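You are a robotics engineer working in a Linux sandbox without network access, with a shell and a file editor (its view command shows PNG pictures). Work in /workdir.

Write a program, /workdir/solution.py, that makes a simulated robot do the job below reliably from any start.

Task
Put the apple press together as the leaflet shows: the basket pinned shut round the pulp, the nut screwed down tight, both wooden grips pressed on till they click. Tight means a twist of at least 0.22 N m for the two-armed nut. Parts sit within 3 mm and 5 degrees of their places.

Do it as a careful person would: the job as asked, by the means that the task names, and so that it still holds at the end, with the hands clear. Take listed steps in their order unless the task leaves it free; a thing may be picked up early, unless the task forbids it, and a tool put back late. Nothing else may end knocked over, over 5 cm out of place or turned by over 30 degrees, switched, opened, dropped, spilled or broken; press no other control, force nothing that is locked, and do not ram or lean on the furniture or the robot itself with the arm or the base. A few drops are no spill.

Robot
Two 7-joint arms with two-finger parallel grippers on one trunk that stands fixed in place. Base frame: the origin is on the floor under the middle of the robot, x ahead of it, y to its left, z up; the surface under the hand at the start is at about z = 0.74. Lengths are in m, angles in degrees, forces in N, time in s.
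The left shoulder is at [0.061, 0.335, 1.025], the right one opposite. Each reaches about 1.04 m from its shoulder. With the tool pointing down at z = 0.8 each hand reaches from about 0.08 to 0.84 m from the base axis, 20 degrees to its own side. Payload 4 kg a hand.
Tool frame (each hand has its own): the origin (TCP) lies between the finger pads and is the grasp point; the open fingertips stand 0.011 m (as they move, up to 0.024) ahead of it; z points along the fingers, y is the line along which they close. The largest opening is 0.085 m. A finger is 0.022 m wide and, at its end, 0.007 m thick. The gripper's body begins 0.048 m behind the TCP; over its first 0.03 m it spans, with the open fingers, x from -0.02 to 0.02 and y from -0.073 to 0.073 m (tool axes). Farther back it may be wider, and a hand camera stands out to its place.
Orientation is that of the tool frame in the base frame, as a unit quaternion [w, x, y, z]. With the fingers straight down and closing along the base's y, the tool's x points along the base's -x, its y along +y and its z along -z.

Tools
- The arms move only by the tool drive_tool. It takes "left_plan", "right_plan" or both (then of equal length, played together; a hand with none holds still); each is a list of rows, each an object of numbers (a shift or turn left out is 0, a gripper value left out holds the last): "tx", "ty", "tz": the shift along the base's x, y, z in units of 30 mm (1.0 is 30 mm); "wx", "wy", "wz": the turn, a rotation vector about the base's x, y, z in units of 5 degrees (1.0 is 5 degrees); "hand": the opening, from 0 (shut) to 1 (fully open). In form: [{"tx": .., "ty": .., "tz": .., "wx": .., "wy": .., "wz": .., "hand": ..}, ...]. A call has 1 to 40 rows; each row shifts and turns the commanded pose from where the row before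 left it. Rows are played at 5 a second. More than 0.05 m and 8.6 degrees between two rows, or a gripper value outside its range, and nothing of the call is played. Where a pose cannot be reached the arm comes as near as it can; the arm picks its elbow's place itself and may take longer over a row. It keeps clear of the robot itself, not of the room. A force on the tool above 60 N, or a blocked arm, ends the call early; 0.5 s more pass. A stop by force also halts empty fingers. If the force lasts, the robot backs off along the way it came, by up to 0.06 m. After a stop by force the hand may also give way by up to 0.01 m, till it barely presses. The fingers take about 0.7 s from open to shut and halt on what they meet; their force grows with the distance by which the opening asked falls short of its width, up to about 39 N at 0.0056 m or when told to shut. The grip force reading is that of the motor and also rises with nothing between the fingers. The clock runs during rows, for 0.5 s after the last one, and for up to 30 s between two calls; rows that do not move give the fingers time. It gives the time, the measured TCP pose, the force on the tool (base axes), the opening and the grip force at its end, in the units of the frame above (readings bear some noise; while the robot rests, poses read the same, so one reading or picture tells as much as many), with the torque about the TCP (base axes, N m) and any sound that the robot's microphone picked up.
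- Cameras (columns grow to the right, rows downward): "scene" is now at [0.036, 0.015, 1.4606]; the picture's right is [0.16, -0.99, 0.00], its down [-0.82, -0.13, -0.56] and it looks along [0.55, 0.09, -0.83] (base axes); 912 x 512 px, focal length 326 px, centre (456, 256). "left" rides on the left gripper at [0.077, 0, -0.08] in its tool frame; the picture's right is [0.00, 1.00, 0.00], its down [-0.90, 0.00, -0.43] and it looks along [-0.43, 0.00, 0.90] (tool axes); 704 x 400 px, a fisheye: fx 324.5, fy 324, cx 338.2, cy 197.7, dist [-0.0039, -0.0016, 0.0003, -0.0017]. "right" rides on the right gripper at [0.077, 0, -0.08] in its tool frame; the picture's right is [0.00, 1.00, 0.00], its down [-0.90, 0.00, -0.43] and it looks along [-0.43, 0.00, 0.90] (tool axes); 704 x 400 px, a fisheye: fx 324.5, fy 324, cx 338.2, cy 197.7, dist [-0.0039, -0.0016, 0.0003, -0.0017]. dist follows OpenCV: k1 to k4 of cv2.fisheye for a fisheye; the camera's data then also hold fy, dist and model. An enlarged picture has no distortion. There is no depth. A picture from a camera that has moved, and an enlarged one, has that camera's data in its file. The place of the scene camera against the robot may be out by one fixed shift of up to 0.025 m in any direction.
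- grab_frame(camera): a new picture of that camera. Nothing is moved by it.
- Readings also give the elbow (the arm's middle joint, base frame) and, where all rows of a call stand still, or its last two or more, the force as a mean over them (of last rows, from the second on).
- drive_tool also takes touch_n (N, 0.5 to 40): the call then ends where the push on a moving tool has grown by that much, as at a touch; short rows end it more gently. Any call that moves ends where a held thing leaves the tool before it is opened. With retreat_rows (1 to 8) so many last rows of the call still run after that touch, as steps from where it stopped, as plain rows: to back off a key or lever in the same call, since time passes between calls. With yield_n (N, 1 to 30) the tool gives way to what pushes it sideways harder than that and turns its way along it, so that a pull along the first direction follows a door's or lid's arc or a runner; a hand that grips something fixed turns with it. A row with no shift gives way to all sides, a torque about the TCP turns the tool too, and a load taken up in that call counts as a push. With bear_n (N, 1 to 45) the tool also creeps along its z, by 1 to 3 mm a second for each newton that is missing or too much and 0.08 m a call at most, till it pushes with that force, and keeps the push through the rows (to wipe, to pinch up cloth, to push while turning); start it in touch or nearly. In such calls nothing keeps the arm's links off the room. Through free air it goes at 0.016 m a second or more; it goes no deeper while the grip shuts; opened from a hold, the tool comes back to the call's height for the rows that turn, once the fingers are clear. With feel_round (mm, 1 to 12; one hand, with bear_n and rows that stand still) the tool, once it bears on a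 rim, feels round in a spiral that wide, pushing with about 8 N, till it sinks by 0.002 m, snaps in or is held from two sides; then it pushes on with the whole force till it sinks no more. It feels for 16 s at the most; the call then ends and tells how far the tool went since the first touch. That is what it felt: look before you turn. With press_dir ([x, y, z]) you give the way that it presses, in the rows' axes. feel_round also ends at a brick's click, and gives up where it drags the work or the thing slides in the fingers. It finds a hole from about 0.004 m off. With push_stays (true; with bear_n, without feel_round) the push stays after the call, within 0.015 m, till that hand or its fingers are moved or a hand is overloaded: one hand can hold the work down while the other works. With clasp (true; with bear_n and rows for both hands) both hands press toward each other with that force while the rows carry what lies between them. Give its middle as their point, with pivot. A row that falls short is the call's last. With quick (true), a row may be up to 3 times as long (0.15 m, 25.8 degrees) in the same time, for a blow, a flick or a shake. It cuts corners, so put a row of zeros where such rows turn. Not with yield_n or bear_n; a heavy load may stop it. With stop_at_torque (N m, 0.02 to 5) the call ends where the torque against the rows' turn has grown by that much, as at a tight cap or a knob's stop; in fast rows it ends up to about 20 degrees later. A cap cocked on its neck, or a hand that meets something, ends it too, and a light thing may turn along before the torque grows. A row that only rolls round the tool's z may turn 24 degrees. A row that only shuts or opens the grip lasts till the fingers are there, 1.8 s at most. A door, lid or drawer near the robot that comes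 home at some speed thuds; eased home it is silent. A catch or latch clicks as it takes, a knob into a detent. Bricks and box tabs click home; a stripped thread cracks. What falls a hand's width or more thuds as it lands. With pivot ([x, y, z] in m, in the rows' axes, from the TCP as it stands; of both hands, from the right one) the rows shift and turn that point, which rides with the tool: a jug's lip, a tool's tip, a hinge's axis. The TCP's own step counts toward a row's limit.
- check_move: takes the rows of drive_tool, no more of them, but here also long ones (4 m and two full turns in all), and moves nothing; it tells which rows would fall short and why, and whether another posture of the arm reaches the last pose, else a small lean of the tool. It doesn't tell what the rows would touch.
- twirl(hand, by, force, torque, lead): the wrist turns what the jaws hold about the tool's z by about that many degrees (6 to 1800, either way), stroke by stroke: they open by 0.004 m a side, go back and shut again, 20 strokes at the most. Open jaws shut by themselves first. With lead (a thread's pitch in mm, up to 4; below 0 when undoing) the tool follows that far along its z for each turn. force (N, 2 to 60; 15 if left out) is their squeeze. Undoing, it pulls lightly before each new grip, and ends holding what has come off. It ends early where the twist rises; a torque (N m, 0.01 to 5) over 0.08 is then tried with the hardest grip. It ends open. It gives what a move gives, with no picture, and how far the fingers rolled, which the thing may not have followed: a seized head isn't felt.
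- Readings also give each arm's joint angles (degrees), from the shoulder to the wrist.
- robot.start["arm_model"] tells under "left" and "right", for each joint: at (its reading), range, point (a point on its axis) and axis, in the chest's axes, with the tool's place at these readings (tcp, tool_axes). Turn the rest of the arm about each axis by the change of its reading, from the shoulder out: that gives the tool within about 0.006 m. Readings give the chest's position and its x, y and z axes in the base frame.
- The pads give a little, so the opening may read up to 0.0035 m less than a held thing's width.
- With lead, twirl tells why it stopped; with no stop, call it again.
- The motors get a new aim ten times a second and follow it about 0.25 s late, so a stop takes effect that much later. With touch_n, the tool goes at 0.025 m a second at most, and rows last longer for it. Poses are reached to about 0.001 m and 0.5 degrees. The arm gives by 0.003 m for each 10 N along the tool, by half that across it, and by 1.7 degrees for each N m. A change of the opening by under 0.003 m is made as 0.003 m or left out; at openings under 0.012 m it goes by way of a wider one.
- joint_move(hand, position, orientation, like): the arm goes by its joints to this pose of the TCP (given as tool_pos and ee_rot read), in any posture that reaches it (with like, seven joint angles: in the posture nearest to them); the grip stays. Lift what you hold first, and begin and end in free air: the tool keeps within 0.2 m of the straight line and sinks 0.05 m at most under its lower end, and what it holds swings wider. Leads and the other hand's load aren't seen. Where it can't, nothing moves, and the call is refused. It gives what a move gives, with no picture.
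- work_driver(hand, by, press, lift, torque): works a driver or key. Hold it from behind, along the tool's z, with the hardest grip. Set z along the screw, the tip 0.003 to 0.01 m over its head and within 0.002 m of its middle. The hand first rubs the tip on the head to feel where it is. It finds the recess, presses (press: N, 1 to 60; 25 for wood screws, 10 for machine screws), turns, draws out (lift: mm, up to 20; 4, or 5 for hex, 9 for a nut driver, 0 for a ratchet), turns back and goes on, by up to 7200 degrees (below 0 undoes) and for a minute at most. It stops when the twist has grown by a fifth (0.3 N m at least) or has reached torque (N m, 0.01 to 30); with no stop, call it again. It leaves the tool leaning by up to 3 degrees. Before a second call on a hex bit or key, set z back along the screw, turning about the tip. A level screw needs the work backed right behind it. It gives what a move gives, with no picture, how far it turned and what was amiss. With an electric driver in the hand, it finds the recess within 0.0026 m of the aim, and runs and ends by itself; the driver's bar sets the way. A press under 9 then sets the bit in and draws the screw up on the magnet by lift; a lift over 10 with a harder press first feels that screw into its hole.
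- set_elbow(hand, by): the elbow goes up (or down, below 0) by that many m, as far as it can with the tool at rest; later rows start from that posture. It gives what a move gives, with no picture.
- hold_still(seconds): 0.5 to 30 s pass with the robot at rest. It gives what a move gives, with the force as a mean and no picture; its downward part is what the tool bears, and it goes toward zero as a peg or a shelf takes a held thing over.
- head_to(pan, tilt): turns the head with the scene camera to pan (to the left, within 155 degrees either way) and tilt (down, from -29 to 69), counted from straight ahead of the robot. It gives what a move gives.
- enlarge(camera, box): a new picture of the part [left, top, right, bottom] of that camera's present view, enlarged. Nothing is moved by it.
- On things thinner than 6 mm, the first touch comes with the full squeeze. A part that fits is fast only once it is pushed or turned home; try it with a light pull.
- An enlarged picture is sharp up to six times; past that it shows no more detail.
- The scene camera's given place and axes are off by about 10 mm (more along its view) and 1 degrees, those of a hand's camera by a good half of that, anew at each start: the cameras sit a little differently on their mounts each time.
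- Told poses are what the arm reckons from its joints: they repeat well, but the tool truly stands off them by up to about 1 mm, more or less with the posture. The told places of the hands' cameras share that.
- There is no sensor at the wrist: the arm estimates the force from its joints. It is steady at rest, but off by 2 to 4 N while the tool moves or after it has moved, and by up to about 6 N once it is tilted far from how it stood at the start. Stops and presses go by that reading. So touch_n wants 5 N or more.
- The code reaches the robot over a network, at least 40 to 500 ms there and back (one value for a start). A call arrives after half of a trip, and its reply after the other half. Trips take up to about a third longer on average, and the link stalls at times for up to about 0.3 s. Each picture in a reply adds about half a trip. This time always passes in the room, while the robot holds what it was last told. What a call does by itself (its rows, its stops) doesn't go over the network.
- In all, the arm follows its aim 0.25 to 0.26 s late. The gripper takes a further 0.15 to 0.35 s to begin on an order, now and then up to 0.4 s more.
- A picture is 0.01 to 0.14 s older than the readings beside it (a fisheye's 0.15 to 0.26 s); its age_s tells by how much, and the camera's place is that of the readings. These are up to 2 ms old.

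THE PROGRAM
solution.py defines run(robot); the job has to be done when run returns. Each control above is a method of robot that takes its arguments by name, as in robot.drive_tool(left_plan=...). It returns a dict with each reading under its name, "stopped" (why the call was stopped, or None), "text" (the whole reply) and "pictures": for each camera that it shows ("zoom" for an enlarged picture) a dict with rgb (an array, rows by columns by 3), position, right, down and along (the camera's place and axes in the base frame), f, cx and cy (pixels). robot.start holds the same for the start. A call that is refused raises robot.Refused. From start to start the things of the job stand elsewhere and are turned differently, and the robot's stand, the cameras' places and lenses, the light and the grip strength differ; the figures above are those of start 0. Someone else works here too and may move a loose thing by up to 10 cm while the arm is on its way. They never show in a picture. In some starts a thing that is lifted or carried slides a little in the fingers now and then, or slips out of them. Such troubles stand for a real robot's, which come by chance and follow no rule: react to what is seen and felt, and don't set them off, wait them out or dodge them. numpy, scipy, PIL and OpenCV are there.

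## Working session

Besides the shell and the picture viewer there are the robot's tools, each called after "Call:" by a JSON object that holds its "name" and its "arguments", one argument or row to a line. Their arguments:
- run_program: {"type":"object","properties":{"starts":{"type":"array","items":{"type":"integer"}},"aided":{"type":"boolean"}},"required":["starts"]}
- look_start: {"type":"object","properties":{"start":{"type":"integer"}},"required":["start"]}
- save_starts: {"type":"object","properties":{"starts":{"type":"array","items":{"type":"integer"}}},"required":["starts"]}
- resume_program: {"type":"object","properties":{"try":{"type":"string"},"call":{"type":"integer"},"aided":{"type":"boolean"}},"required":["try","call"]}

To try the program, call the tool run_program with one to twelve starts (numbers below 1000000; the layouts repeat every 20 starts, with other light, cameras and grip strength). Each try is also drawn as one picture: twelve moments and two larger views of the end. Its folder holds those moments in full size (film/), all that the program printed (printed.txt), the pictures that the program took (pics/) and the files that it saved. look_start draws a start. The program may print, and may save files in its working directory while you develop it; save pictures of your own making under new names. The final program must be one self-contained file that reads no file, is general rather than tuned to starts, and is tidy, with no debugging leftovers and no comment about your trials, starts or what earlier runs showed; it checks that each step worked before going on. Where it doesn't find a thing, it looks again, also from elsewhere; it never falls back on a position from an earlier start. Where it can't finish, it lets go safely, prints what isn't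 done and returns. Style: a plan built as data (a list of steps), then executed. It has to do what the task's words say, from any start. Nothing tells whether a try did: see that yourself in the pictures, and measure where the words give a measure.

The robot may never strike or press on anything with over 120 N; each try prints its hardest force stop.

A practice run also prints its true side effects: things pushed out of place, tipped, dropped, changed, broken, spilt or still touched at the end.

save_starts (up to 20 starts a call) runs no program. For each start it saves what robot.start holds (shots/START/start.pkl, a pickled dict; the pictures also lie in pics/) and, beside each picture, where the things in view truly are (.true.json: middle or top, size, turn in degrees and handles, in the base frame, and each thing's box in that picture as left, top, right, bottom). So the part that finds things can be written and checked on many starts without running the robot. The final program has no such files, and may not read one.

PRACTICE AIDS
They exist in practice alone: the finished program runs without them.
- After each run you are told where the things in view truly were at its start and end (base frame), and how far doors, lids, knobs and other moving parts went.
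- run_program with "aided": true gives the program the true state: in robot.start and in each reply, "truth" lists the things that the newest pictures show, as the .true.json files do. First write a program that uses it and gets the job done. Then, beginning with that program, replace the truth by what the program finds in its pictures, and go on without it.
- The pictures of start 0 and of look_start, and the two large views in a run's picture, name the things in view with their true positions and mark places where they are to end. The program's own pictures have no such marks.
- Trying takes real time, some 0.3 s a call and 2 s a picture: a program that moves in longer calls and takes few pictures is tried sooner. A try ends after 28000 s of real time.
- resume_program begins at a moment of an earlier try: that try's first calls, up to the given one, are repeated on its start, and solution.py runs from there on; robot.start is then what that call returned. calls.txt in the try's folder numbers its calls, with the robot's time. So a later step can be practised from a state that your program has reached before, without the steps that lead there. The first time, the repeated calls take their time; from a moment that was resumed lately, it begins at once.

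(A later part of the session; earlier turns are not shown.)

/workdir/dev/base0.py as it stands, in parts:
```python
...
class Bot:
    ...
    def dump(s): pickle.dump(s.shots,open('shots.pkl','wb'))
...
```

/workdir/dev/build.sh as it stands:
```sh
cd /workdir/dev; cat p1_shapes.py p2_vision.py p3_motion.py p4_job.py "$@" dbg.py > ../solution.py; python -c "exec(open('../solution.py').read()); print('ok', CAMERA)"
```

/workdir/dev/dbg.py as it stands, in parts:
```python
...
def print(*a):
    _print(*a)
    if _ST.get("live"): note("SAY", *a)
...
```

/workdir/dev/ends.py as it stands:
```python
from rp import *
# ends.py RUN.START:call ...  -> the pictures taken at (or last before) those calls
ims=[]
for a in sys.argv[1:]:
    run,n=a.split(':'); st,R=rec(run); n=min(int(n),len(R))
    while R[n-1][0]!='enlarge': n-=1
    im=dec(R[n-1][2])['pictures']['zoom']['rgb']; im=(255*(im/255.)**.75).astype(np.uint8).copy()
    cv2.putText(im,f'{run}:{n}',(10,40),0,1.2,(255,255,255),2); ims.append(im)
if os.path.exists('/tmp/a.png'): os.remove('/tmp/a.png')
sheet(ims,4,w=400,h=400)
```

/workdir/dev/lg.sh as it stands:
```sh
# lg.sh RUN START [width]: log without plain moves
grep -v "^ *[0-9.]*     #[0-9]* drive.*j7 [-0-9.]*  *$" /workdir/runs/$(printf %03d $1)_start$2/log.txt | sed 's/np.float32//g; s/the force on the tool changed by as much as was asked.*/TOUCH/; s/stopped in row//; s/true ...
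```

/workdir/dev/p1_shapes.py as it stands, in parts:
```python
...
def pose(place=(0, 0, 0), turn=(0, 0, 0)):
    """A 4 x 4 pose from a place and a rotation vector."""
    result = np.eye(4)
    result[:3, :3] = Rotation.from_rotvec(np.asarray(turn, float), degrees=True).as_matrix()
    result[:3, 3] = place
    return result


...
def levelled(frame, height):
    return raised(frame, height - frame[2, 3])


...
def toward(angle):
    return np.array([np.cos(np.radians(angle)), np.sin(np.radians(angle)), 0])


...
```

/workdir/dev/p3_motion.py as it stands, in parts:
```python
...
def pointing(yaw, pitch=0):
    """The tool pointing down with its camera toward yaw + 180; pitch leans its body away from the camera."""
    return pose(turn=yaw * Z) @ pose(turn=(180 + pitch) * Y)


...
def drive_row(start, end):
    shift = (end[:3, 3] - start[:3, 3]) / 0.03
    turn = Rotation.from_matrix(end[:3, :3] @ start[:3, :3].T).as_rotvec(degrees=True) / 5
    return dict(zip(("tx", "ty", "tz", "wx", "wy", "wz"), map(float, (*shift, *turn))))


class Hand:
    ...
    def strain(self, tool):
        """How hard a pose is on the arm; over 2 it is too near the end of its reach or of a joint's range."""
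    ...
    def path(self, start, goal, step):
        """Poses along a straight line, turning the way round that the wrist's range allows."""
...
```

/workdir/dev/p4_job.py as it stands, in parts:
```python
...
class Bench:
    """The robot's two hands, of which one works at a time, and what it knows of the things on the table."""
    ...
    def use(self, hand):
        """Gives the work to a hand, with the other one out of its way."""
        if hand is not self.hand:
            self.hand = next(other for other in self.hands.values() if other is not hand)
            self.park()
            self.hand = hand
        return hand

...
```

Call:
{"name": "run_program", "arguments": {
  "starts": [1,2,3,4,5,6,7,8,9,10,11,12],
  "aided": true
}}

```text
start 1: the program ran to its end; ended at 343 s after 172 calls; force stops 0; side effects: none; picture: runs/020_start1/film.png
truly, at the start (base frame, m): iron press pan middle [0.433, 0.087, 0.83], turned -92.0 degrees; basket half with black eyes middle [0.586, 0.322, 0.783], turned -106.0 degrees; basket half with red eyes middle [0.359, 0.367, 0.783], turned 106.0 degrees; pressing disc middle [0.591, -0.087, 0.756], turned -90.0 degrees; thick steel washer middle [0.411, -0.263, 0.744], turned -121.0 degrees; brass-headed pin middle [0.47, 0.403, 0.771], turned -105.0 degrees; dark spacer block middle [0.454, -0.056, 0.747], turned -81.0 degrees; brass-headed pin middle [0.445, 0.514, 0.771], turned -105.0 degrees; dark spacer block middle [0.396, -0.136, 0.747], turned -78.0 degrees; two-armed nut middle [0.314, -0.128, 0.76], turned -82.0 degrees; wooden grip middle [0.649, -0.19, 0.761], turned -107.0 degrees; wooden grip middle [0.476, -0.255, 0.761], turned -65.0 degrees; pin holder middle [0.47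, 0.403, 0.758], turned -105.0 degrees
truly, at the end (base frame, m): iron press pan middle [0.433, 0.087, 0.83], turned -92.0 degrees; basket half with black eyes middle [0.475, 0.086, 0.813], turned -93.0 degrees; basket half with red eyes middle [0.418, 0.088, 0.813], turned 88.0 degrees; pressing disc middle [0.524, -0.041, 0.756], turned 155.0 degrees; thick steel washer middle [0.411, -0.263, 0.744], turned -121.0 degrees; brass-headed pin middle [0.452, 0.121, 0.837], turned -171.0 degrees; dark spacer block middle [0.445, -0.057, 0.747], turned -93.0 degrees; brass-headed pin middle [0.402, 0.153, 0.783], turned 101.0 degrees; dark spacer block middle [0.396, -0.136, 0.747], turned -78.0 degrees; two-armed nut middle [0.314, -0.128, 0.76], turned -82.0 degrees; wooden grip middle [0.649, -0.19, 0.761], turned -107.0 degrees; wooden grip middle [0.476, -0.255, 0.761], turned -65.0 degrees; leaflet middle [0.811, 0.093, 0.873], turned -76.0 degrees; pin holder middle [0.47, 0.404, 0.758], turned -105.0 degrees

start 2: the program ran to its end; ended at 421 s after 164 calls; force stops 0; side effects: none; picture: runs/020_start2/film.png
truly, at the start (base frame, m): iron press pan middle [0.419, 0.096, 0.83], turned -65.0 degrees; basket half with black eyes middle [0.553, 0.342, 0.783], turned -84.0 degrees; basket half with red eyes middle [0.44, 0.334, 0.783], turned 87.0 degrees; pressing disc middle [0.547, -0.102, 0.756], turned -87.0 degrees; thick steel washer middle [0.396, -0.259, 0.744], turned -102.0 degrees; brass-headed pin middle [0.455, 0.513, 0.771], turned -96.0 degrees; dark spacer block middle [0.45, -0.07, 0.747], turned -90.0 degrees; brass-headed pin middle [0.676, 0.402, 0.771], turned -99.0 degrees; dark spacer block middle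 [0.449, -0.168, 0.747], turned -97.0 degrees; two-armed nut middle [0.369, -0.123, 0.76], turned -110.0 degrees; wooden grip middle [0.622, -0.225, 0.761], turned -78.0 degrees; wooden grip middle [0.667, -0.278, 0.761], turned -53.0 degrees; leaflet middle [0.739, 0.125, 0.873], turned -91.0 degrees
truly, at the end (base frame, m): iron press pan middle [0.419, 0.096, 0.83], turned -65.0 degrees; basket half with black eyes middle [0.458, 0.114, 0.813], turned -65.0 degrees; basket half with red eyes middle [0.405, 0.09, 0.813], turned 115.0 degrees; pressing disc middle [0.49, -0.093, 0.756], turned 161.0 degrees; thick steel washer middle [0.396, -0.259, 0.744], turned -102.0 degrees; brass-headed pin middle [0.464, 0.348, 0.747], turned 30.0 degrees; dark spacer block middle [0.438, -0.084, 0.747], turned -99.0 degrees; brass-headed pin middle [0.565, 0.126, 0.747], turned -128.0 degrees; dark spacer block middle [0.449, -0.168, 0.747], turned -97.0 degrees; two-armed nut middle [0.369, -0.123, 0.76], turned -110.0 degrees; wooden grip middle [0.622, -0.225, 0.761], turned -78.0 degrees; wooden grip middle [0.667, -0.278, 0.761], turned -53.0 degrees; leaflet middle [0.739, 0.125, 0.873], turned -91.0 degrees
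Setback: the fingers missed the black-eyed half.

start 3: the program ran to its end; ended at 394 s after 170 calls; force stops 0; side effects: none; picture: runs/020_start3/film.png
truly, at the start (base frame, m): iron press pan middle [0.537, 0.101, 0.83], turned -106.0 degrees; basket half with black eyes middle [0.517, 0.34, 0.783], turned -91.0 degrees; basket half with red eyes middle [0.352, 0.274, 0.783], turned 87.0 degrees; pressing disc middle [0.62, -0.103, 0.756], turned -109.0 degrees; thick steel washer middle [0.47, -0.239, 0.744], turned -57.0 degrees; brass-headed pin middle [0.412, 0.478, 0.771], turned -53.0 degrees; dark spacer block middle [0.489, -0.062, 0.747], turned -72.0 degrees; brass-headed pin middle [0.627, 0.366, 0.771], turned -85.0 degrees; dark spacer block middle [0.405, -0.107, 0.747], turned -68.0 degrees; two-armed nut middle [0.329, -0.134, 0.76], turned -93.0 degrees; wooden grip middle [0.54, -0.207, 0.761], turned -107.0 degrees; wooden grip middle [0.492, -0.167, 0.761], turned -54.0 degrees; pin holder middle [0.627, 0.366, 0.758], turned -85.0 degrees; leaflet middle [0.837, 0.069, 0.873], turned -94.0 degrees; pin holder middle [0.412, 0.478, 0.758], turned -53.0 degrees
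truly, at the end (base frame, m): iron press pan middle [0.537, 0.101, 0.83], turned -106.0 degrees; basket half with black eyes middle [0.578, 0.089, 0.813], turned -107.0 degrees; basket half with red eyes middle [0.523, 0.106, 0.813], turned 73.0 degrees; pressing disc middle [0.668, -0.055, 0.756], turned -93.0 degrees; thick steel washer middle [0.47, -0.239, 0.744], turned -57.0 degrees; brass-headed pin middle [0.498, 0.156, 0.797], turned -163.0 degrees; dark spacer block middle [0.489, -0.062, 0.747], turned -72.0 degrees; brass-headed pin middle [0.58, 0.193, 0.747], turned 6.0 degrees; dark spacer block middle [0.405, -0.107, 0.747], turned -68.0 degrees; two-armed nut middle [0.329, -0.134, 0.76], turned -93.0 degrees; wooden grip middle [0.54, -0.207, 0.761], turned -107.0 degrees; wooden grip middle [0.492, -0.167, 0.761], turned -54.0 degrees; leaflet middle [0.837, 0.069, 0.873], turned -94.0 degrees; pin holder middle [0.627, 0.366, 0.758], turned -85.0 degrees

start 4: the program ran to its end; ended at 327 s after 160 calls; force stops 0; side effects: none; picture: runs/020_start4/film.png
truly, at the start (base frame, m): iron press pan middle [0.517, 0.098, 0.83], turned -109.0 degrees; basket half with black eyes middle [0.656, 0.327, 0.783], turned -76.0 degrees; basket half with red eyes middle [0.475, 0.347, 0.783], turned 98.0 degrees; pressing disc middle [0.599, -0.111, 0.756], turned -85.0 degrees; thick steel washer middle [0.44, -0.236, 0.744], turned -82.0 degrees; brass-headed pin middle [0.351, 0.441, 0.771], turned -117.0 degrees; dark spacer block middle [0.334, -0.027, 0.747], turned -86.0 degrees; brass-headed pin middle [0.502, 0.508, 0.771], turned -120.0 degrees; dark spacer block middle [0.456, -0.163, 0.747], turned -67.0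 degrees; two-armed nut middle [0.369, -0.157, 0.76], turned -109.0 degrees; wooden grip middle [0.533, -0.237, 0.761], turned -101.0 degrees; wooden grip middle [0.537, -0.308, 0.761], turned -97.0 degrees; pin holder middle [0.351, 0.441, 0.758], turned -117.0 degrees
truly, at the end (base frame, m): iron press pan middle [0.517, 0.098, 0.83], turned -109.0 degrees; basket half with black eyes middle [0.557, 0.084, 0.813], turned -110.0 degrees; basket half with red eyes middle [0.504, 0.102, 0.813], turned 71.0 degrees; pressing disc middle [0.617, -0.187, 0.756], turned -121.0 degrees; thick steel washer middle [0.44, -0.236, 0.744], turned -82.0 degrees; brass-headed pin middle [0.468, 0.133, 0.777], turned 162.0 degrees; dark spacer block middle [0.334, -0.027, 0.747], turned -86.0 degrees; brass-headed pin middle [0.557, 0.168, 0.838], turned -109.0 degrees; dark spacer block middle [0.456, -0.163, 0.747], turned -67.0 degrees; two-armed nut middle [0.369, -0.157, 0.76], turned -109.0 degrees; wooden grip middle [0.533, -0.237, 0.761], turned -101.0 degrees; wooden grip middle [0.537, -0.308, 0.761], turned -97.0 degrees; leaflet middle [0.828, 0.158, 0.873], turned -90.0 degrees
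Setback: the disc isn't where it was.

start 5: the program ran to its end; ended at 529 s after 237 calls; force stops 0; side effects: none; picture: runs/020_start5/film.png
truly, at the start (base frame, m): iron press pan middle [0.508, 0.085, 0.83], turned -86.0 degrees; basket half with black eyes middle [0.58, 0.302, 0.783], turned -101.0 degrees; basket half with red eyes middle [0.381, 0.332, 0.783], turned 61.0 degrees; pressing disc middle [0.543, -0.143, 0.756], turned -90.0 degrees; thick steel washer middle [0.425, -0.266, 0.744], turned -86.0 degrees; brass-headed pin middle [0.369, 0.473, 0.771], turned -77.0 degrees; dark spacer block middle [0.442, -0.062, 0.747], turned -101.0 degrees; brass-headed pin middle [0.553, 0.504, 0.771], turned -109.0 degrees; dark spacer block middle [0.398, -0.149, 0.747], turned -76.0 degrees; two-armed nut middle [0.302, -0.066, 0.76], turned -99.0 degrees; wooden grip middle [0.667, -0.198, 0.761], turned -85.0 degrees; wooden grip middle [0.476, -0.243, 0.761], turned -122.0 degrees
truly, at the end (base frame, m): iron press pan middle [0.508, 0.085, 0.83], turned -86.0 degrees; basket half with black eyes middle [0.549, 0.088, 0.813], turned -85.0 degrees; basket half with red eyes middle [0.493, 0.084, 0.813], turned 95.0 degrees; pressing disc middle [0.521, 0.086, 0.846], turned -146.0 degrees; thick steel washer middle [0.596, -0.164, 0.758], turned 97.0 degrees; brass-headed pin middle [0.515, 0.165, 0.838], turned 170.0 degrees; dark spacer block middle [0.451, -0.036, 0.747], turned 8.0 degrees; brass-headed pin middle [0.527, 0.006, 0.838], turned 144.0 degrees; dark spacer block middle [0.466, -0.021, 0.762], turned -69.0 degrees; two-armed nut middle [0.491, 0.065, 0.867], turned -56.0 degrees; wooden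 grip middle [0.667, -0.198, 0.761], turned -85.0 degrees; wooden grip middle [0.476, -0.243, 0.761], turned -122.0 degrees; leaflet middle [0.807, 0.191, 0.873], turned -104.0 degrees

start 6: the program ran to its end; ended at 582 s after 266 calls; force stops 0; side effects: press washer on the floor; picture: runs/020_start6/film.png
truly, at the start (base frame, m): iron press pan middle [0.444, 0.064, 0.83], turned -88.0 degrees; basket half with black eyes middle [0.567, 0.305, 0.783], turned -93.0 degrees; basket half with red eyes middle [0.34, 0.278, 0.783], turned 85.0 degrees; pressing disc middle [0.569, -0.127, 0.756], turned -109.0 degrees; thick steel washer middle [0.436, -0.218, 0.744], turned -108.0 degrees; brass-headed pin middle [0.484, 0.428, 0.771], turned -89.0 degrees; dark spacer block middle [0.441, -0.073, 0.747], turned -97.0 degrees; brass-headed pin middle [0.417, 0.501, 0.771], turned -104.0 degrees; dark spacer block middle [0.433, -0.149, 0.747], turned -101.0 degrees; two-armed nut middle [0.359, -0.168, 0.76], turned -85.0 degrees; wooden grip middle [0.589, -0.259, 0.761], turned -118.0 degrees; wooden grip middle [0.497, -0.302, 0.761], turned -111.0 degrees; pin holder middle [0.484, 0.428, 0.758], turned -89.0 degrees; leaflet middle [0.798, 0.163, 0.873], turned -92.0 degrees; pin holder middle [0.417, 0.501, 0.758], turned -104.0 degrees
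truly, at the end (base frame, m): iron press pan middle [0.444, 0.064, 0.83], turned -88.0 degrees; basket half with black eyes middle [0.486, 0.064, 0.813], turned -89.0 degrees; basket half with red eyes middle [0.428, 0.063, 0.813], turned 92.0 degrees; pressing disc middle [0.457, 0.065, 0.846], turned -70.0 degrees; thick steel washer middle [0.182, -0.334, 0.004], turned 162.0 degrees; brass-headed pin middle [0.459, -0.016, 0.838], turned 159.0 degrees; dark spacer block middle [0.458, -0.042, 0.747], turned -83.0 degrees; brass-headed pin middle [0.442, 0.246, 0.747], turned 179.0 degrees; dark spacer block middle [0.474, 0.023, 0.859], turned -104.0 degrees; two-armed nut middle [0.429, -0.088, 0.76], turned 93.0 degrees; wooden grip middle [0.589, -0.259, 0.761], turned -118.0 degrees; wooden grip middle [0.497, -0.302, 0.761], turned -111.0 degrees; pin holder middle [0.417, 0.5, 0.758], turned -104.0 degrees; leaflet middle [0.798, 0.163, 0.873], turned -92.0 degrees; pin holder middle [0.485, 0.427, 0.758], turned -89.0 degrees
Setback: the fingers missed the second spacer.
Setback: the fingers missed the second spacer.
Setback: the fingers missed the second spacer.

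start 7: the program ran to its end; ended at 533 s after 247 calls; force stops 0; side effects: press nut on the floor; picture: runs/020_start7/film.png
truly, at the start (base frame, m): iron press pan middle [0.505, 0.102, 0.83], turned -98.0 degrees; basket half with black eyes middle [0.589, 0.314, 0.783], turned -96.0 degrees; basket half with red eyes middle [0.377, 0.33, 0.783], turned 108.0 degrees; pressing disc middle [0.608, -0.125, 0.756], turned -102.0 degrees; thick steel washer middle [0.408, -0.234, 0.744], turned -82.0 degrees; brass-headed pin middle [0.398, 0.482, 0.771], turned -104.0 degrees; dark spacer block middle [0.474, -0.043, 0.747], turned -91.0 degrees; brass-headed pin middle [0.568, 0.529, 0.771], turned -74.0 degrees; dark spacer block middle [0.459, -0.152, 0.747], turned -86.0 degrees; two-armed nut middle [0.341, -0.096, 0.76], turned -87.0 degrees; wooden grip middle [0.485, -0.283, 0.761], turned -79.0 degrees; wooden grip middle [0.627, -0.272, 0.761], turned -128.0 degrees; leaflet middle [0.773, 0.173, 0.873], turned -84.0 degrees
truly, at the end (base frame, m): iron press pan middle [0.505, 0.102, 0.83], turned -98.0 degrees; basket half with black eyes middle [0.547, 0.096, 0.813], turned -98.0 degrees; basket half with red eyes middle [0.491, 0.104, 0.813], turned 82.0 degrees; pressing disc middle [0.518, 0.101, 0.846], turned -166.0 degrees; thick steel washer middle [0.441, -0.09, 0.744], turned -109.0 degrees; brass-headed pin middle [0.53, 0.179, 0.838], turned 129.0 degrees; dark spacer block middle [0.528, 0.012, 0.747], turned 94.0 degrees; brass-headed pin middle [0.546, 0.368, 0.747], turned -20.0 degrees; dark spacer block middle [0.61, -0.157, 0.747], turned 109.0 degrees; two-armed nut middle [0.27, -0.034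, 0.015], turned 105.0 degrees; wooden grip middle [0.485, -0.283, 0.761], turned -79.0 degrees; wooden grip middle [0.627, -0.272, 0.761], turned -128.0 degrees; leaflet middle [0.773, 0.173, 0.873], turned -84.0 degrees
Setback: the fingers missed the first spacer.

start 8: the program ran to its end; ended at 514 s after 236 calls; force stops 0; side effects: none; picture: runs/020_start8/film.png
truly, at the start (base frame, m): iron press pan middle [0.47, 0.122, 0.83], turned -91.0 degrees; basket half with black eyes middle [0.591, 0.351, 0.783], turned -86.0 degrees; basket half with red eyes middle [0.372, 0.319, 0.783], turned 95.0 degrees; pressing disc middle [0.545, -0.09, 0.756], turned -88.0 degrees; thick steel washer middle [0.419, -0.211, 0.744], turned -90.0 degrees; brass-headed pin middle [0.465, 0.526, 0.771], turned -121.0 degrees; dark spacer block middle [0.415, -0.062, 0.747], turned -74.0 degrees; brass-headed pin middle [0.553, 0.511, 0.771], turned -111.0 degrees; dark spacer block middle [0.435, -0.149, 0.747], turned -92.0 degrees; two-armed nut middle [0.293, -0.126, 0.76], turned -88.0 degrees; wooden grip middle [0.485, -0.275, 0.761], turned -105.0 degrees; wooden grip middle [0.548, -0.21, 0.761], turned -72.0 degrees; leaflet middle [0.772, -0.008, 0.873], turned -106.0 degrees
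truly, at the end (base frame, m): iron press pan middle [0.47, 0.122, 0.83], turned -91.0 degrees; basket half with black eyes middle [0.512, 0.121, 0.813], turned -91.0 degrees; basket half with red eyes middle [0.455, 0.123, 0.813], turned 89.0 degrees; pressing disc middle [0.484, 0.123, 0.846], turned -157.0 degrees; thick steel washer middle [0.463, 0.004, 0.744], turned -91.0 degrees; brass-headed pin middle [0.486, 0.202, 0.838], turned 118.0 degrees; dark spacer block middle [0.41, -0.02, 0.747], turned 20.0 degrees; brass-headed pin middle [0.482, 0.041, 0.838], turned 135.0 degrees; dark spacer block middle [0.474, 0.079, 0.86], turned -75.0 degrees; two-armed nut middle [0.38, 0.063, 0.76], turned -57.0 degrees; wooden grip middle [0.485, -0.275, 0.761], turned -105.0 degrees; wooden grip middle [0.548, -0.21, 0.761], turned -72.0 degrees; leaflet middle [0.772, -0.008, 0.873], turned -106.0 degrees

start 9: the program ran to its end; ended at 587 s after 294 calls; force stops 0; side effects: none; picture: runs/020_start9/film.png
truly, at the start (base frame, m): iron press pan middle [0.479, 0.092, 0.83], turned -83.0 degrees; basket half with black eyes middle [0.602, 0.351, 0.783], turned -79.0 degrees; basket half with red eyes middle [0.4, 0.339, 0.783], turned 51.0 degrees; pressing disc middle [0.582, -0.123, 0.756], turned -91.0 degrees; thick steel washer middle [0.343, -0.214, 0.744], turned -110.0 degrees; brass-headed pin middle [0.373, 0.516, 0.771], turned -103.0 degrees; dark spacer block middle [0.389, -0.068, 0.747], turned -85.0 degrees; brass-headed pin middle [0.645, 0.508, 0.771], turned -74.0 degrees; dark spacer block middle [0.462, -0.16, 0.747], turned -106.0 degrees; two-armed nut middle [0.3, -0.022, 0.76], turned -97.0 degrees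; wooden grip middle [0.551, -0.229, 0.761], turned -122.0 degrees; wooden grip middle [0.548, -0.288, 0.761], turned -88.0 degrees; leaflet middle [0.771, 0.091, 0.873], turned -91.0 degrees
truly, at the end (base frame, m): iron press pan middle [0.48, 0.092, 0.83], turned -83.0 degrees; basket half with black eyes middle [0.521, 0.097, 0.813], turned -83.0 degrees; basket half with red eyes middle [0.466, 0.09, 0.813], turned 97.0 degrees; pressing disc middle [0.493, 0.094, 0.846], turned -30.0 degrees; thick steel washer middle [0.494, 0.094, 0.896], turned -100.0 degrees; brass-headed pin middle [0.484, 0.172, 0.838], turned 150.0 degrees; dark spacer block middle [0.493, 0.094, 0.884], turned -92.0 degrees; brass-headed pin middle [0.502, 0.014, 0.838], turned 177.0 degrees; dark spacer block middle [0.493, 0.094, 0.87], turned -98.0 degrees; two-armed nut middle [0.493, 0.094, 0.932], turned -22.0 degrees; wooden grip middle [0.399, -0.057, 0.751], turned -42.0 degrees; wooden grip middle [0.578, -0.005, 0.751], turned -130.0 degrees; leaflet middle [0.771, 0.091, 0.873], turned -91.0 degrees
Setback: the fingers missed the disc.

start 10: the program ran to its end; ended at 517 s after 270 calls; force stops 0; side effects: none; picture: runs/020_start10/film.png
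truly, at the start (base frame, m): iron press pan middle [0.419, 0.083, 0.83], turned -79.0 degrees; basket half with black eyes middle [0.524, 0.339, 0.783], turned -76.0 degrees; basket half with red eyes middle [0.349, 0.343, 0.783], turned 104.0 degrees; pressing disc middle [0.567, -0.133, 0.756], turned -85.0 degrees; thick steel washer middle [0.442, -0.257, 0.744], turned -96.0 degrees; brass-headed pin middle [0.412, 0.515, 0.771], turned -100.0 degrees; dark spacer block middle [0.449, -0.075, 0.747], turned -87.0 degrees; brass-headed pin middle [0.585, 0.509, 0.771], turned -78.0 degrees; dark spacer block middle [0.455, -0.158, 0.747], turned -96.0 degrees; two-armed nut middle [0.357, -0.145, 0.76], turned -127.0 degrees; wooden grip middle [0.588, -0.238, 0.761], turned -65.0 degrees; wooden grip middle [0.555, -0.332, 0.761], turned -118.0 degrees
truly, at the end (base frame, m): iron press pan middle [0.419, 0.083, 0.83], turned -79.0 degrees; basket half with black eyes middle [0.46, 0.091, 0.813], turned -79.0 degrees; basket half with red eyes middle [0.404, 0.08, 0.813], turned 101.0 degrees; pressing disc middle [0.433, 0.086, 0.846], turned -39.0 degrees; thick steel washer middle [0.432, 0.085, 0.896], turned -51.0 degrees; brass-headed pin middle [0.416, 0.164, 0.838], turned 159.0 degrees; dark spacer block middle [0.432, 0.086, 0.884], turned -104.0 degrees; brass-headed pin middle [0.448, 0.007, 0.838], turned -178.0 degrees; dark spacer block middle [0.433, 0.086, 0.87], turned -82.0 degrees; two-armed nut middle [0.36, -0.107, 0.76], turned -128.0 degrees; wooden grip middle [0.506, 0.019, 0.751], turned 102.0 degrees; wooden grip middle [0.555, -0.332, 0.761], turned -118.0 degrees; pin holder middle [0.412, 0.515, 0.758], turned -100.0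 degrees; leaflet middle [0.794, 0.006, 0.873], turned -92.0 degrees; pin holder middle [0.585, 0.509, 0.758], turned -78.0 degrees
Setback: the first grip doesn't sit on its seat.
Setback: the first grip isn't where it was.
Setback: the fingers can't get at the first grip.
Setback: the fingers can't get at the first grip.
Setback: the fingers can't get at the first grip.
Setback: the fingers can't get at the first grip.

start 11: the program ran to its end; ended at 616 s after 276 calls; force stops 0; side effects: none; picture: runs/020_start11/film.png
truly, at the start (base frame, m): iron press pan middle [0.436, 0.118, 0.83], turned -79.0 degrees; basket half with black eyes middle [0.582, 0.336, 0.783], turned -103.0 degrees; basket half with red eyes middle [0.458, 0.346, 0.783], turned 85.0 degrees; pressing disc middle [0.569, -0.135, 0.756], turned -99.0 degrees; thick steel washer middle [0.445, -0.23, 0.744], turned -90.0 degrees; brass-headed pin middle [0.355, 0.468, 0.771], turned -115.0 degrees; dark spacer block middle [0.459, -0.049, 0.747], turned -88.0 degrees; brass-headed pin middle [0.638, 0.489, 0.771], turned -88.0 degrees; dark spacer block middle [0.459, -0.123, 0.747], turned -84.0 degrees; two-armed nut middle [0.36, -0.114, 0.76], turned -90.0 degrees; wooden grip middle [0.676, -0.177, 0.761], turned -129.0 degrees; wooden grip middle [0.59, -0.247, 0.761], turned -94.0 degrees
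truly, at the end (base frame, m): iron press pan middle [0.436, 0.118, 0.83], turned -79.0 degrees; basket half with black eyes middle [0.477, 0.125, 0.813], turned -79.0 degrees; basket half with red eyes middle [0.422, 0.115, 0.813], turned 101.0 degrees; pressing disc middle [0.449, 0.121, 0.846], turned -60.0 degrees; thick steel washer middle [0.45, 0.12, 0.896], turned -51.0 degrees; brass-headed pin middle [0.465, 0.041, 0.838], turned 136.0 degrees; dark spacer block middle [0.45, 0.12, 0.884], turned -71.0 degrees; brass-headed pin middle [0.434, 0.199, 0.838], turned 178.0 degrees; dark spacer block middle [0.449, 0.121, 0.87], turned -75.0 degrees; two-armed nut middle [0.449, 0.12, 0.932], turned -124.0 degrees; wooden grip middle [0.548, 0.058, 0.751], turned -154.0 degrees; wooden grip middle [0.462, 0.01, 0.751], turned 104.0 degrees; leaflet middle [0.785, 0.088, 0.873], turned -100.0 degrees
Setback: the fingers missed the black-eyed half.

start 12: the program ran to its end; ended at 264 s after 108 calls; force stops 0; side effects: press front on the floor; press front was dropped, not set down; press back was dropped, not set down; picture: runs/020_start12/film.png
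truly, at the start (base frame, m): iron press pan middle [0.45, 0.098, 0.83], turned -91.0 degrees; basket half with black eyes middle [0.65, 0.337, 0.783], turned -64.0 degrees; basket half with red eyes middle [0.338, 0.332, 0.783], turned 88.0 degrees; pressing disc middle [0.552, -0.118, 0.756], turned -98.0 degrees; thick steel washer middle [0.383, -0.207, 0.744], turned -56.0 degrees; brass-headed pin middle [0.532, 0.386, 0.771], turned -84.0 degrees; dark spacer block middle [0.381, -0.04, 0.747], turned -86.0 degrees; brass-headed pin middle [0.669, 0.489, 0.771], turned -83.0 degrees; dark spacer block middle [0.444, -0.127, 0.747], turned -85.0 degrees; two-armed nut middle [0.305, -0.1, 0.76], turned -76.0 degrees; wooden grip middle [0.531, -0.237, 0.761], turned -86.0 degrees; wooden grip middle [0.554, -0.33, 0.761], turned -53.0 degrees; pin holder middle [0.532, 0.386, 0.758], turned -84.0 degrees; leaflet middle [0.742, -0.013, 0.873], turned -86.0 degrees; pin holder middle [0.669, 0.489, 0.758], turned -83.0 degrees
truly, at the end (base frame, m): iron press pan middle [0.449, 0.098, 0.83], turned -91.0 degrees; basket half with black eyes middle [0.591, 0.189, 0.775], turned -97.0 degrees; basket half with red eyes middle [-0.244, 0.539, 0.035], turned -70.0 degrees; pressing disc middle [0.552, -0.118, 0.756], turned -98.0 degrees; thick steel washer middle [0.383, -0.207, 0.744], turned -56.0 degrees; brass-headed pin middle [0.532, 0.386, 0.771], turned -84.0 degrees; dark spacer block middle [0.381, -0.04, 0.747], turned -86.0 degrees; brass-headed pin middle [0.669, 0.489, 0.771], turned -83.0 degrees; dark spacer block middle [0.444, -0.127, 0.747], turned -85.0 degrees; two-armed nut middle [0.305, -0.1, 0.76], turned -76.0 degrees; wooden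 grip middle [0.531, -0.237, 0.761], turned -86.0 degrees; wooden grip middle [0.554, -0.33, 0.761], turned -53.0 degrees; leaflet middle [0.747, -0.014, 0.873], turned -88.0 degrees; pin holder middle [0.532, 0.386, 0.758], turned -84.0 degrees
```

```bash
cd /workdir/dev; for s in 1 2 3 4 5 6 7 8 9 10 11 12; do echo "== $s"; grep -h "CHAOS\|LOST\|SAY\|PIC over" ../runs/020_start$s/log.txt | cut -c1-110 | tr '\n' ';' | tr -s ' ' | cut -c1-700; echo; done
```

```text
== 1
 217.4 CHAOS first pin row 20 [450. 122. 964.] r 35; 227.9 LOST first pin call 121; 231.9 PIC over 123; 259.7 CHAOS second pin row 20 [447. 188. 894.] r 100; 271.2 LOST second pin call 141; 275.5 PIC over 143; 308.6 CHAOS disc row 18 [476. 50. 958.] r 48; 319.2 LOST disc call 162; 329.0 PIC over 165;

== 2
 139.3 SAY Setback: the fingers missed the black-eyed half.; 275.3 CHAOS first pin row 22 [502. 93. 901.] r 71; 287.0 LOST first pin call 113; 291.9 PIC over 115; 325.9 CHAOS second pin row 21 [398. 173. 894.] r 79; 338.1 LOST second pin call 133; 342.8 PIC over 135; 382.1 CHAOS disc row 16 [471. 28. 958.] r 83; 392.9 LOST disc call 154; 404.6 PIC over 157;

== 3
 255.1 CHAOS first pin row 19 [485. 176. 898.] r 101; 266.0 LOST first pin call 119; 271.0 PIC over 121; 302.4 CHAOS second pin row 14 [571. 174. 894.] r 80; 313.4 LOST second pin call 139; 319.2 PIC over 141; 356.8 CHAOS disc row 15 [573. 20. 958.] r 80; 367.2 LOST disc call 160; 378.7 PIC over 163;

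== 4
 190.0 CHAOS first pin row 21 [466. 121. 901.] r 70; 200.5 LOST first pin call 103; 205.0 PIC over 105; 233.4 CHAOS second pin row 22 [555. 167. 894.] r 79; 244.9 LOST second pin call 123; 250.0 PIC over 125; 274.8 SAY Setback: the disc isn't where it was.; 292.8 CHAOS disc row 20 [543. 33. 958.] r 60; 303.2 LOST disc call 150; 313.6 PIC over 153;

== 5
 335.9 CHAOS first spacer row 14 [484. 18. 946.] r 77; 345.5 LOST first spacer call 163; 356.2 PIC over 166; 390.4 CHAOS second spacer row 20 [491. 31. 947.] r 62; 401.0 LOST second spacer call 185; 411.9 PIC over 188; 446.2 CHAOS washer row 21 [493. -14. 945.] r 104; 457.0 LOST washer call 207; 467.7 PIC over 210; 500.0 CHAOS nut row 21 [495. 70. 960.] r 30; 510.8 LOST nut call 228; 514.4 PIC over 230;

== 6
 250.0 LOST second pin call 122; 259.5 PIC over 125; 329.3 CHAOS first spacer row 20 [454. 35. 953.] r 29; 339.6 LOST first spacer call 162; 342.9 PIC over 164; 376.4 SAY Setback: the fingers missed the second spacer.; 404.7 SAY Setback: the fingers missed the second spacer.; 433.1 SAY Setback: the fingers missed the second spacer.; 464.9 CHAOS second spacer row 10 [445. -41. 947.] r 105; 473.3 LOST second spacer call 216; 483.8 PIC over 219; 513.4 CHAOS washer row 20 [453. 13. 945.] r 50; 523.8 LOST washer call 237; 527.1 PIC over 239; 554.8 CHAOS nut row 20 [446. 34. 960.] r 32; 565.3 LOST nut call 257; 568.5 PIC over 259;

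== 7
 211.9 LOST first pin call 103; 216.5 PIC over 105; 326.3 SAY Setback: the fingers missed the first spacer.; 344.9 CHAOS first spacer row 18 [525. 56. 953.] r 45; 355.4 LOST first spacer call 173; 366.0 PIC over 176; 396.1 CHAOS second spacer row 13 [496. 29. 948.] r 75; 405.1 LOST second spacer call 194; 408.5 PIC over 196; 441.3 CHAOS washer row 21 [492. 17. 945.] r 88; 452.1 LOST washer call 215; 462.7 PIC over 218; 497.6 CHAOS nut row 18 [467. 42. 960.] r 78; 507.8 LOST nut call 237; 518.4 PIC over 240;

== 8
 317.6 CHAOS first spacer row 22 [478. 88. 953.] r 33; 328.2 LOST first spacer call 160; 338.7 PIC over 163; 372.2 CHAOS second spacer row 16 [464. 68. 947.] r 56; 381.8 LOST second spacer call 182; 392.2 PIC over 185; 424.9 CHAOS washer row 21 [464. 21. 945.] r 101; 435.6 LOST washer call 204; 445.8 PIC over 207; 479.5 CHAOS nut row 21 [444. 68. 960.] r 66; 490.0 LOST nut call 226; 500.4 PIC over 229;

== 9
 280.6 SAY Setback: the fingers missed the disc.; 495.1 CHAOS first grip row 25 [465. 50. 993.] r 54; 507.0 LOST first grip call 262; 517.6 PIC over 265; 550.6 CHAOS second grip row 27 [543. 31. 995.] r 80; 562.5 LOST second grip call 284; 572.7 PIC over 287;

== 10
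 428.7 LOST nut call 216; 438.2 PIC over 219; 486.2 SAY Setback: the first grip doesn't sit on its seat.; 491.7 SAY Setback: the first grip isn't where it was.; 504.2 SAY Setback: the fingers can't get at the first grip.; 508.5 SAY Setback: the fingers can't get at the first grip.; 512.1 SAY Setback: the fingers can't get at the first grip.; 515.6 SAY Setback: the fingers can't get at the first grip.;

== 11
 123.9 SAY Setback: the fingers missed the black-eyed half.; 516.8 CHAOS first grip row 26 [523. 89. 992.] r 79; 528.8 LOST first grip call 244; 540.0 PIC over 247; 575.7 CHAOS second grip row 30 [421. 75. 994.] r 52; 589.5 LOST second grip call 266; 600.4 PIC over 269;

== 12
 169.9 CHAOS black-eyed half row 13 [536. 149. 897.] r 88; 180.1 LOST black-eyed half call 77; 185.9 PIC over 79; 226.0 CHAOS red-eyed half row 15 [406. 167. 974.] r 88; 236.2 LOST red-eyed half call 98; 247.9 PIC over 101;
```

```bash
cd /workdir/dev && for s in 2 7 9 11; do echo "== $s"; grep -B14 -A6 "fingers missed" ../runs/020_start$s/log.txt | grep -v "  fit #" | sed 's/np.float32//g; s/the force on the tool changed by as much as was asked.*/TOUCH/' | cut -c1-190 | head -19; done
```

```text
== 2
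 107.7   > accept second grip True q 0.86 score 0.98 share 1.00 tilt 0 cpu 0.0
 107.7 STEP set_on ('black-eyed half',) 0 call 50
 107.7   > plan black-eyed half ('left', 'pitch 25', 'wrist -86', 'strain 0.12') cpu 0.1
 120.6     #51 drive r [ 329.4 -480.2 1099.4] yaw 160.0 lean 0.1 F [0.0, 1.5, -1.1] w 0.0851 j7 -23.6  
 122.4     #52 drive l [ 330.3  599.8 1100.5] yaw -150.0 lean 0.0 F [-1.0, -1.5, 0.1] w 0.0293 j7 19.0  
 127.7     #53 drive l [582.4 379.9 893.3] yaw 96.2 lean 25.0 F [-1.2, 1.7, 3.4] w 0.0293 j7 110.2  
 127.7   > accept black-eyed half True q 0.85 score 0.66 share 0.57 tilt 0 cpu 0.0
 130.1       TRUTH basket half with black eyes [543. 270. 783.] tilt 0 yaw -92.0 foot 0.74
 130.1     #55 drive l [582.  372.8 874.9] yaw 95.7 lean 24.9 F [-0.7, 2.6, 2.5] w 0.0293 j7 111.2  
 133.6     #56 drive l [584.8 350.5 829.8] yaw 96.1 lean 24.9 F [0.5, 2.1, 1.4] w 0.0293 j7 111.1 {'touch_n': 6} 
 135.4     #57 drive l [584.9 350.5 830. ] yaw 96.1 lean 24.9 F [0.4, 2.1, 1.2] w 0.0 j7 111.1  
 137.2     #58 drive l [584.9 350.5 830. ] yaw 96.1 lean 24.9 F [0.4, 2.1, 1.3] w 0.0289 j7 111.1  
 139.3     #59 drive l [580.9 380.2 893.5] yaw 96.1 lean 24.9 F [0.5, 0.9, 2.3] w 0.0289 j7 110.7  
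 139.3 SAY Setback: the fingers missed the black-eyed half.
 139.3 STEP set_on ('black-eyed half',) 1 call 59
 144.1     #60 drive l [ 498.4  340.8 1084.2] yaw -179.2 lean 14.1 F [-1.0, 0.8, 2.0] w 0.0289 j7 2.8  
== 7
 310.4   > sits disc True [ 0.78 -0.92 -1.65] tilt 0.5 cpu 1.0
 310.4 STEP set_on ('first spacer',) 0 call 151
 310.4   > plan first spacer ('right', 'pitch 0', 'wrist 5', 'strain 0.05') cpu 0.2
 312.9     #152 drive r [ 474.5   95.4 1009.1] yaw -172.4 lean 20.0 F [-1.4, 0.0, -1.3] w 0.0704 j7 -68.7  
 316.3     #153 drive r [ 458.9 -151.6  832.3] yaw -150.3 lean 0.2 F [-1.0, -1.1, 0.4] w 0.0704 j7 -30.9  
 316.3   > accept first spacer True q 0.96 score 0.37 share 1.00 tilt 0 cpu 0.0
 318.0     #155 drive r [ 459.2 -150.9  812.9] yaw -150.5 lean 0.3 F [-1.9, -1.5, 1.4] w 0.0704 j7 -32.0  
 321.1       TRUTH dark spacer block [ 548. -121.  747.] tilt 0 yaw -82.0 foot 0.74
 321.1     #156 drive r [ 459.6 -150.9  763.3] yaw -150.9 lean 0.4 F [-1.5, -1.8, 0.5] w 0.0704 j7 -36.9 {'touch_n': 6} 
 322.7     #157 drive r [ 459.9 -151.3  763.8] yaw -151.0 lean 0.4 F [-1.0, -3.0, 2.0] w 0.0 j7 -36.8  
 324.5     #158 drive r [ 459.6 -150.7  763.2] yaw -151.0 lean 0.5 F [-1.1, -2.2, 0.0] w 0.0704 j7 -36.9  
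 326.3     #159 drive r [ 459.  -150.4  833.3] yaw -151.0 lean 0.5 F [-0.6, -1.7, -0.2] w 0.0704 j7 -31.6  
 326.3 SAY Setback: the fingers missed the first spacer.
 326.3 STEP set_on ('first spacer',) 1 call 159
 329.6     #160 drive r [ 410.  -174.3 1083.7] yaw -155.2 lean 13.9 F [-1.8, 0.4, 0.9] w 0.0704 j7 -4.0  
 329.6   > accept first spacer True q 0.86 score 0.79 share 1.00 tilt 0 cpu 0.0
== 9
 258.9   > plan disc ('right', 'pitch 25', 'wrist -57', 'strain 0.05') cpu 0.1
 264.7     #131 drive l [ 328.9  600.  1100.2] yaw -149.9 lean 0.2 F [0.0, 2.2, -2.5] w 0.0847 j7 17.2  
 265.9     #132 drive r [ 329.5 -480.2 1100.5] yaw 160.2 lean 0.2 F [-0.4, 1.9, 2.5] w 0.06 j7 18.7  
 270.6     #133 drive r [ 551.2 -102.5  842.2] yaw 145.3 lean 24.8 F [-1.5, 2.0, 2.4] w 0.06 j7 -41.3  
 270.6   > accept disc True q 0.93 score 0.86 share 1.00 tilt 0 cpu 0.0
 272.4       TRUTH pressing disc [573. -67. 756.] tilt 0 yaw -89.0 foot 0.74
 272.4     #135 drive r [ 559.1 -108.2  825.4] yaw 146.2 lean 25.1 F [-1.4, 2.9, 5.0] w 0.06 j7 -38.9  
 275.6       TRUTH cassia jar [ 883. -435.  795.] tilt 0 yaw -102.0 foot 0.74
 275.6     #136 drive r [ 578.6 -120.2  779.2] yaw 146.2 lean 25.1 F [-1.2, 3.2, 4.6] w 0.06 j7 -35.8 {'touch_n': 6} 
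 277.2     #137 drive r [ 578.2 -120.2  780.1] yaw 146.2 lean 25.1 F [-1.2, 1.3, 5.5] w 0.0 j7 -35.8  
 278.8       TRUTH pressing disc [561. -83. 756.] tilt 0 yaw -88.0 foot 0.74
 278.8     #138 drive r [ 578.1 -120.2  779.7] yaw 146.3 lean 25.0 F [-1.1, 2.0, 2.9] w 0.0597 j7 -35.8  
 280.6     #139 drive r [ 554.1 -103.4  843.2] yaw 146.3 lean 25.0 F [-0.7, 1.6, 0.8] w 0.0597 j7 -40.0  
 280.6 SAY Setback: the fingers missed the disc.
 280.6 STEP set_on ('disc',) 1 call 139
 284.2     #140 drive r [ 530.9 -144.3 1084.4] yaw -157.9 lean 14.1 F [-2.0, 4.1, 1.6] w 0.0597 j7 19.3  
 284.2   > accept disc True q 0.94 score 0.84 share 1.00 tilt 0 cpu 0.0
 284.2   > plan disc ('right', 'pitch 25', 'wrist -76', 'strain 0.08') cpu 0.1
== 11
  99.5   > accept second grip True q 0.88 score 0.99 share 1.00 tilt 0 cpu 0.0
  99.5 STEP set_on ('black-eyed half',) 0 call 51
  99.5   > plan black-eyed half ('left', 'pitch 25', 'wrist -103', 'strain 0.28') cpu 0.1
 110.1     #52 drive r [ 329.3 -480.6 1100.1] yaw 159.9 lean 0.2 F [-0.5, 0.2, 0.5] w 0.0852 j7 -16.5  
 112.0     #53 drive l [ 330.1  599.4 1100.4] yaw -150.0 lean 0.3 F [-0.3, -1.1, -0.4] w 0.0293 j7 18.9  
 117.6     #54 drive l [622.3 361.8 892.1] yaw 76.2 lean 25.1 F [-0.3, -2.3, 0.7] w 0.0293 j7 118.2  
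 117.6   > accept black-eyed half True q 0.83 score 0.73 share 0.61 tilt 0 cpu 0.0
 119.6       TRUTH basket half with black eyes [643. 273. 783.] tilt 0 yaw -105.0 foot 0.74
 119.6     #56 drive l [620.1 354.  874.6] yaw 76.7 lean 25.0 F [0.7, -1.0, 0.2] w 0.0293 j7 118.1  
 121.9     #57 drive l [619.2 343.2 851. ] yaw 76.7 lean 25.0 F [0.2, -1.3, 1.4] w 0.0293 j7 118.2 {'touch_n': 6} ["stopped in row 8 (left hand): TOUCH
 123.9     #58 drive l [625.  372.5 914.1] yaw 76.7 lean 25.0 F [0.3, -0.7, 0.6] w 0.0293 j7 117.4  
 123.9 SAY Setback: the fingers missed the black-eyed half.
 123.9 STEP set_on ('black-eyed half',) 1 call 58
 128.9     #59 drive l [ 528.4  334.3 1084.1] yaw 180.0 lean 13.9 F [-0.5, -1.0, 0.4] w 0.0293 j7 2.7  
```

```bash
cd /workdir/dev && python ends.py 20.1:127 20.1:147 20.3:125 20.3:145 20.4:109 20.5:234 20.6:223 20.8:189 20.7:180 20.11:273 20.9:291 20.12:83
```

```text
(no output)
```

View /tmp/a.png

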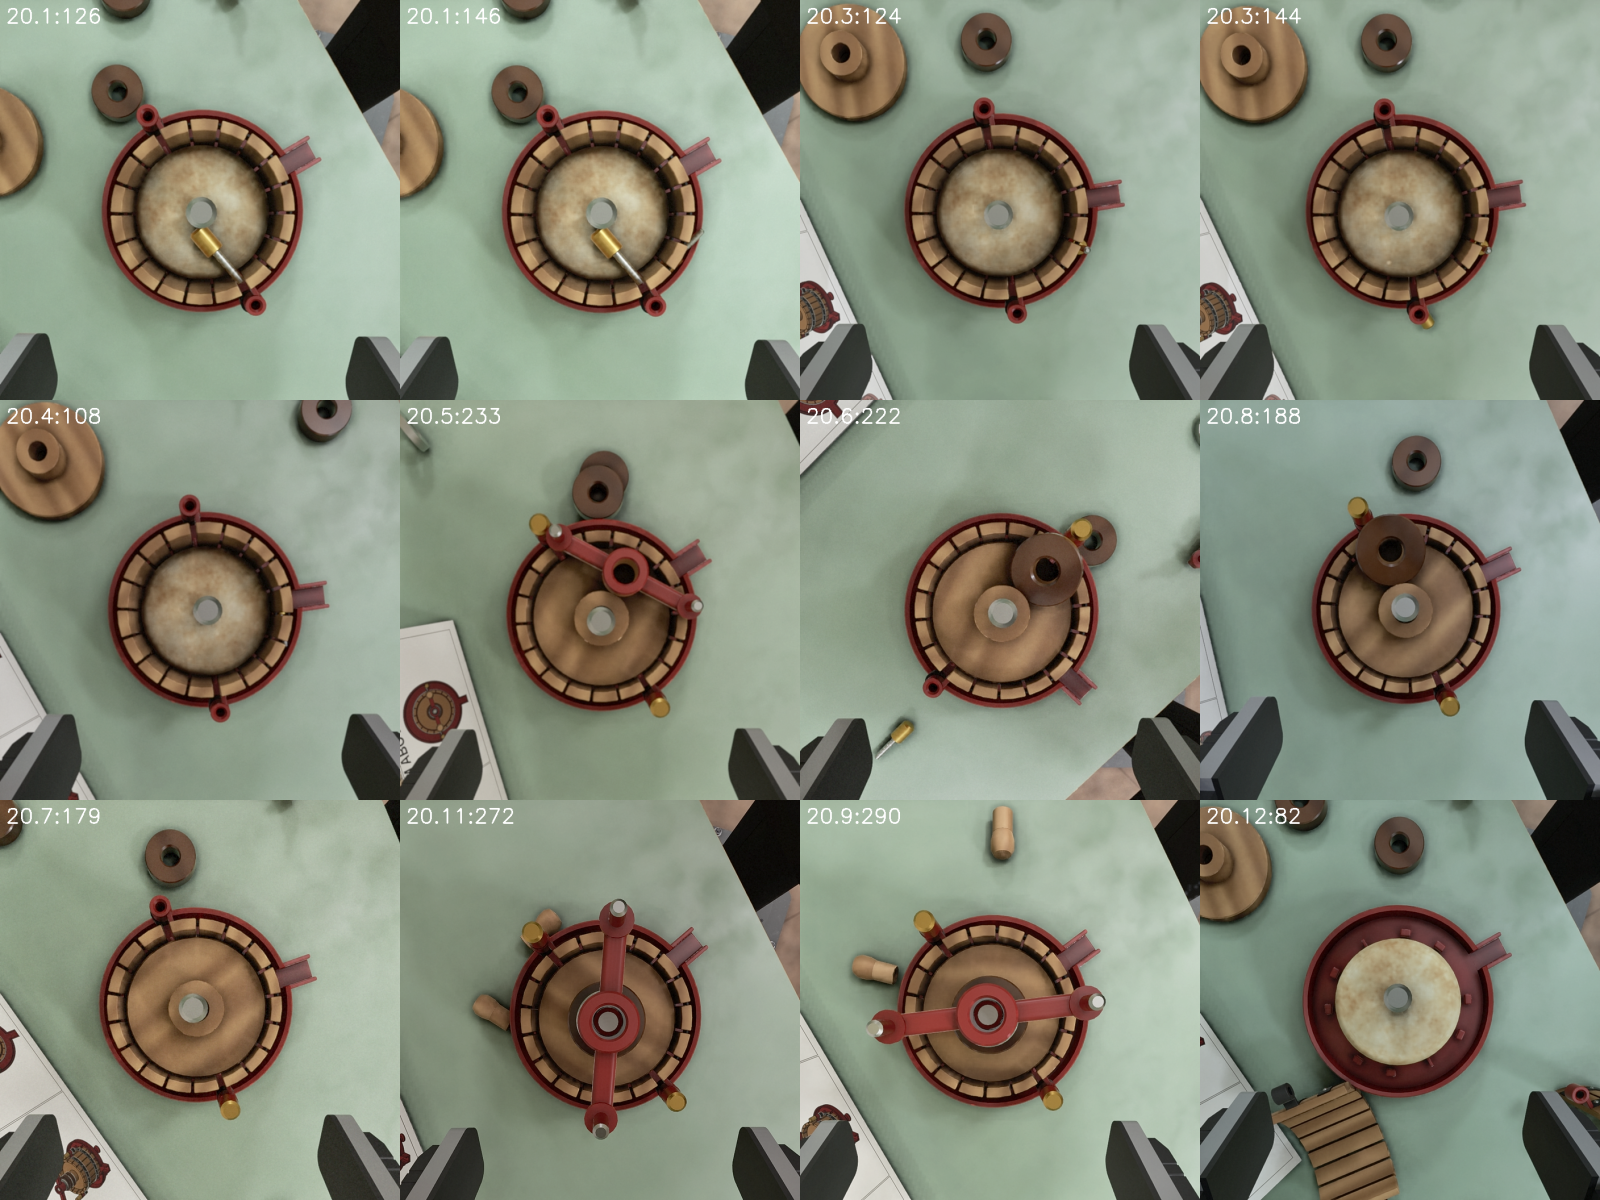

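```bash
cd /workdir/dev && cat > e6.py <<'E'

def run(robot):
    robot = robot._r
    b = Bench(robot); L, R = b.hands["left"], b.hands["right"]
    b.use(L); b.use(R)
    rng = np.random.default_rng(int(robot.start["pictures"]["scene"]["rgb"].sum())); out = []
    print(L.readings["left_joint angles"], L.readings["right_joint angles"])
    while len(out) < 500:
        h = (L, R)[len(out) % 2]
        p = rng.uniform((.24, -.45, .76), (.75, .6, 1.0)); lean = rng.choice([0, 25, 45, 60]) * toward(rng.uniform(0, 360))
        T = pose(p, lean) @ pointing(rng.uniform(0, 360))
        if h.strain(T) > 3: continue
        for step in (.03, .04, .06, .1):
            P = h.path(h.tool, levelled(T, max(p[2], .95)), step); P += h.path(P[-1], T, .05)[1:]
            if len(P) <= 41: break
        else: continue
        r = robot.check_move(**{h.side + "_plan": [drive_row(*q) for q in pairwise(P)]})
        out.append((h.side, T, h.strain(T), len(P) - 1, r["text"]))
    _pk.dump(out, open("survey.pkl", "wb"))
E
sh build.sh e6.py
```

```text
ok [[ 0.   -0.9  -0.43  0.08]
 [ 1.    0.    0.    0.  ]
 [ 0.   -0.43  0.9  -0.08]
 [ 0.    0.    0.    1.  ]]
```

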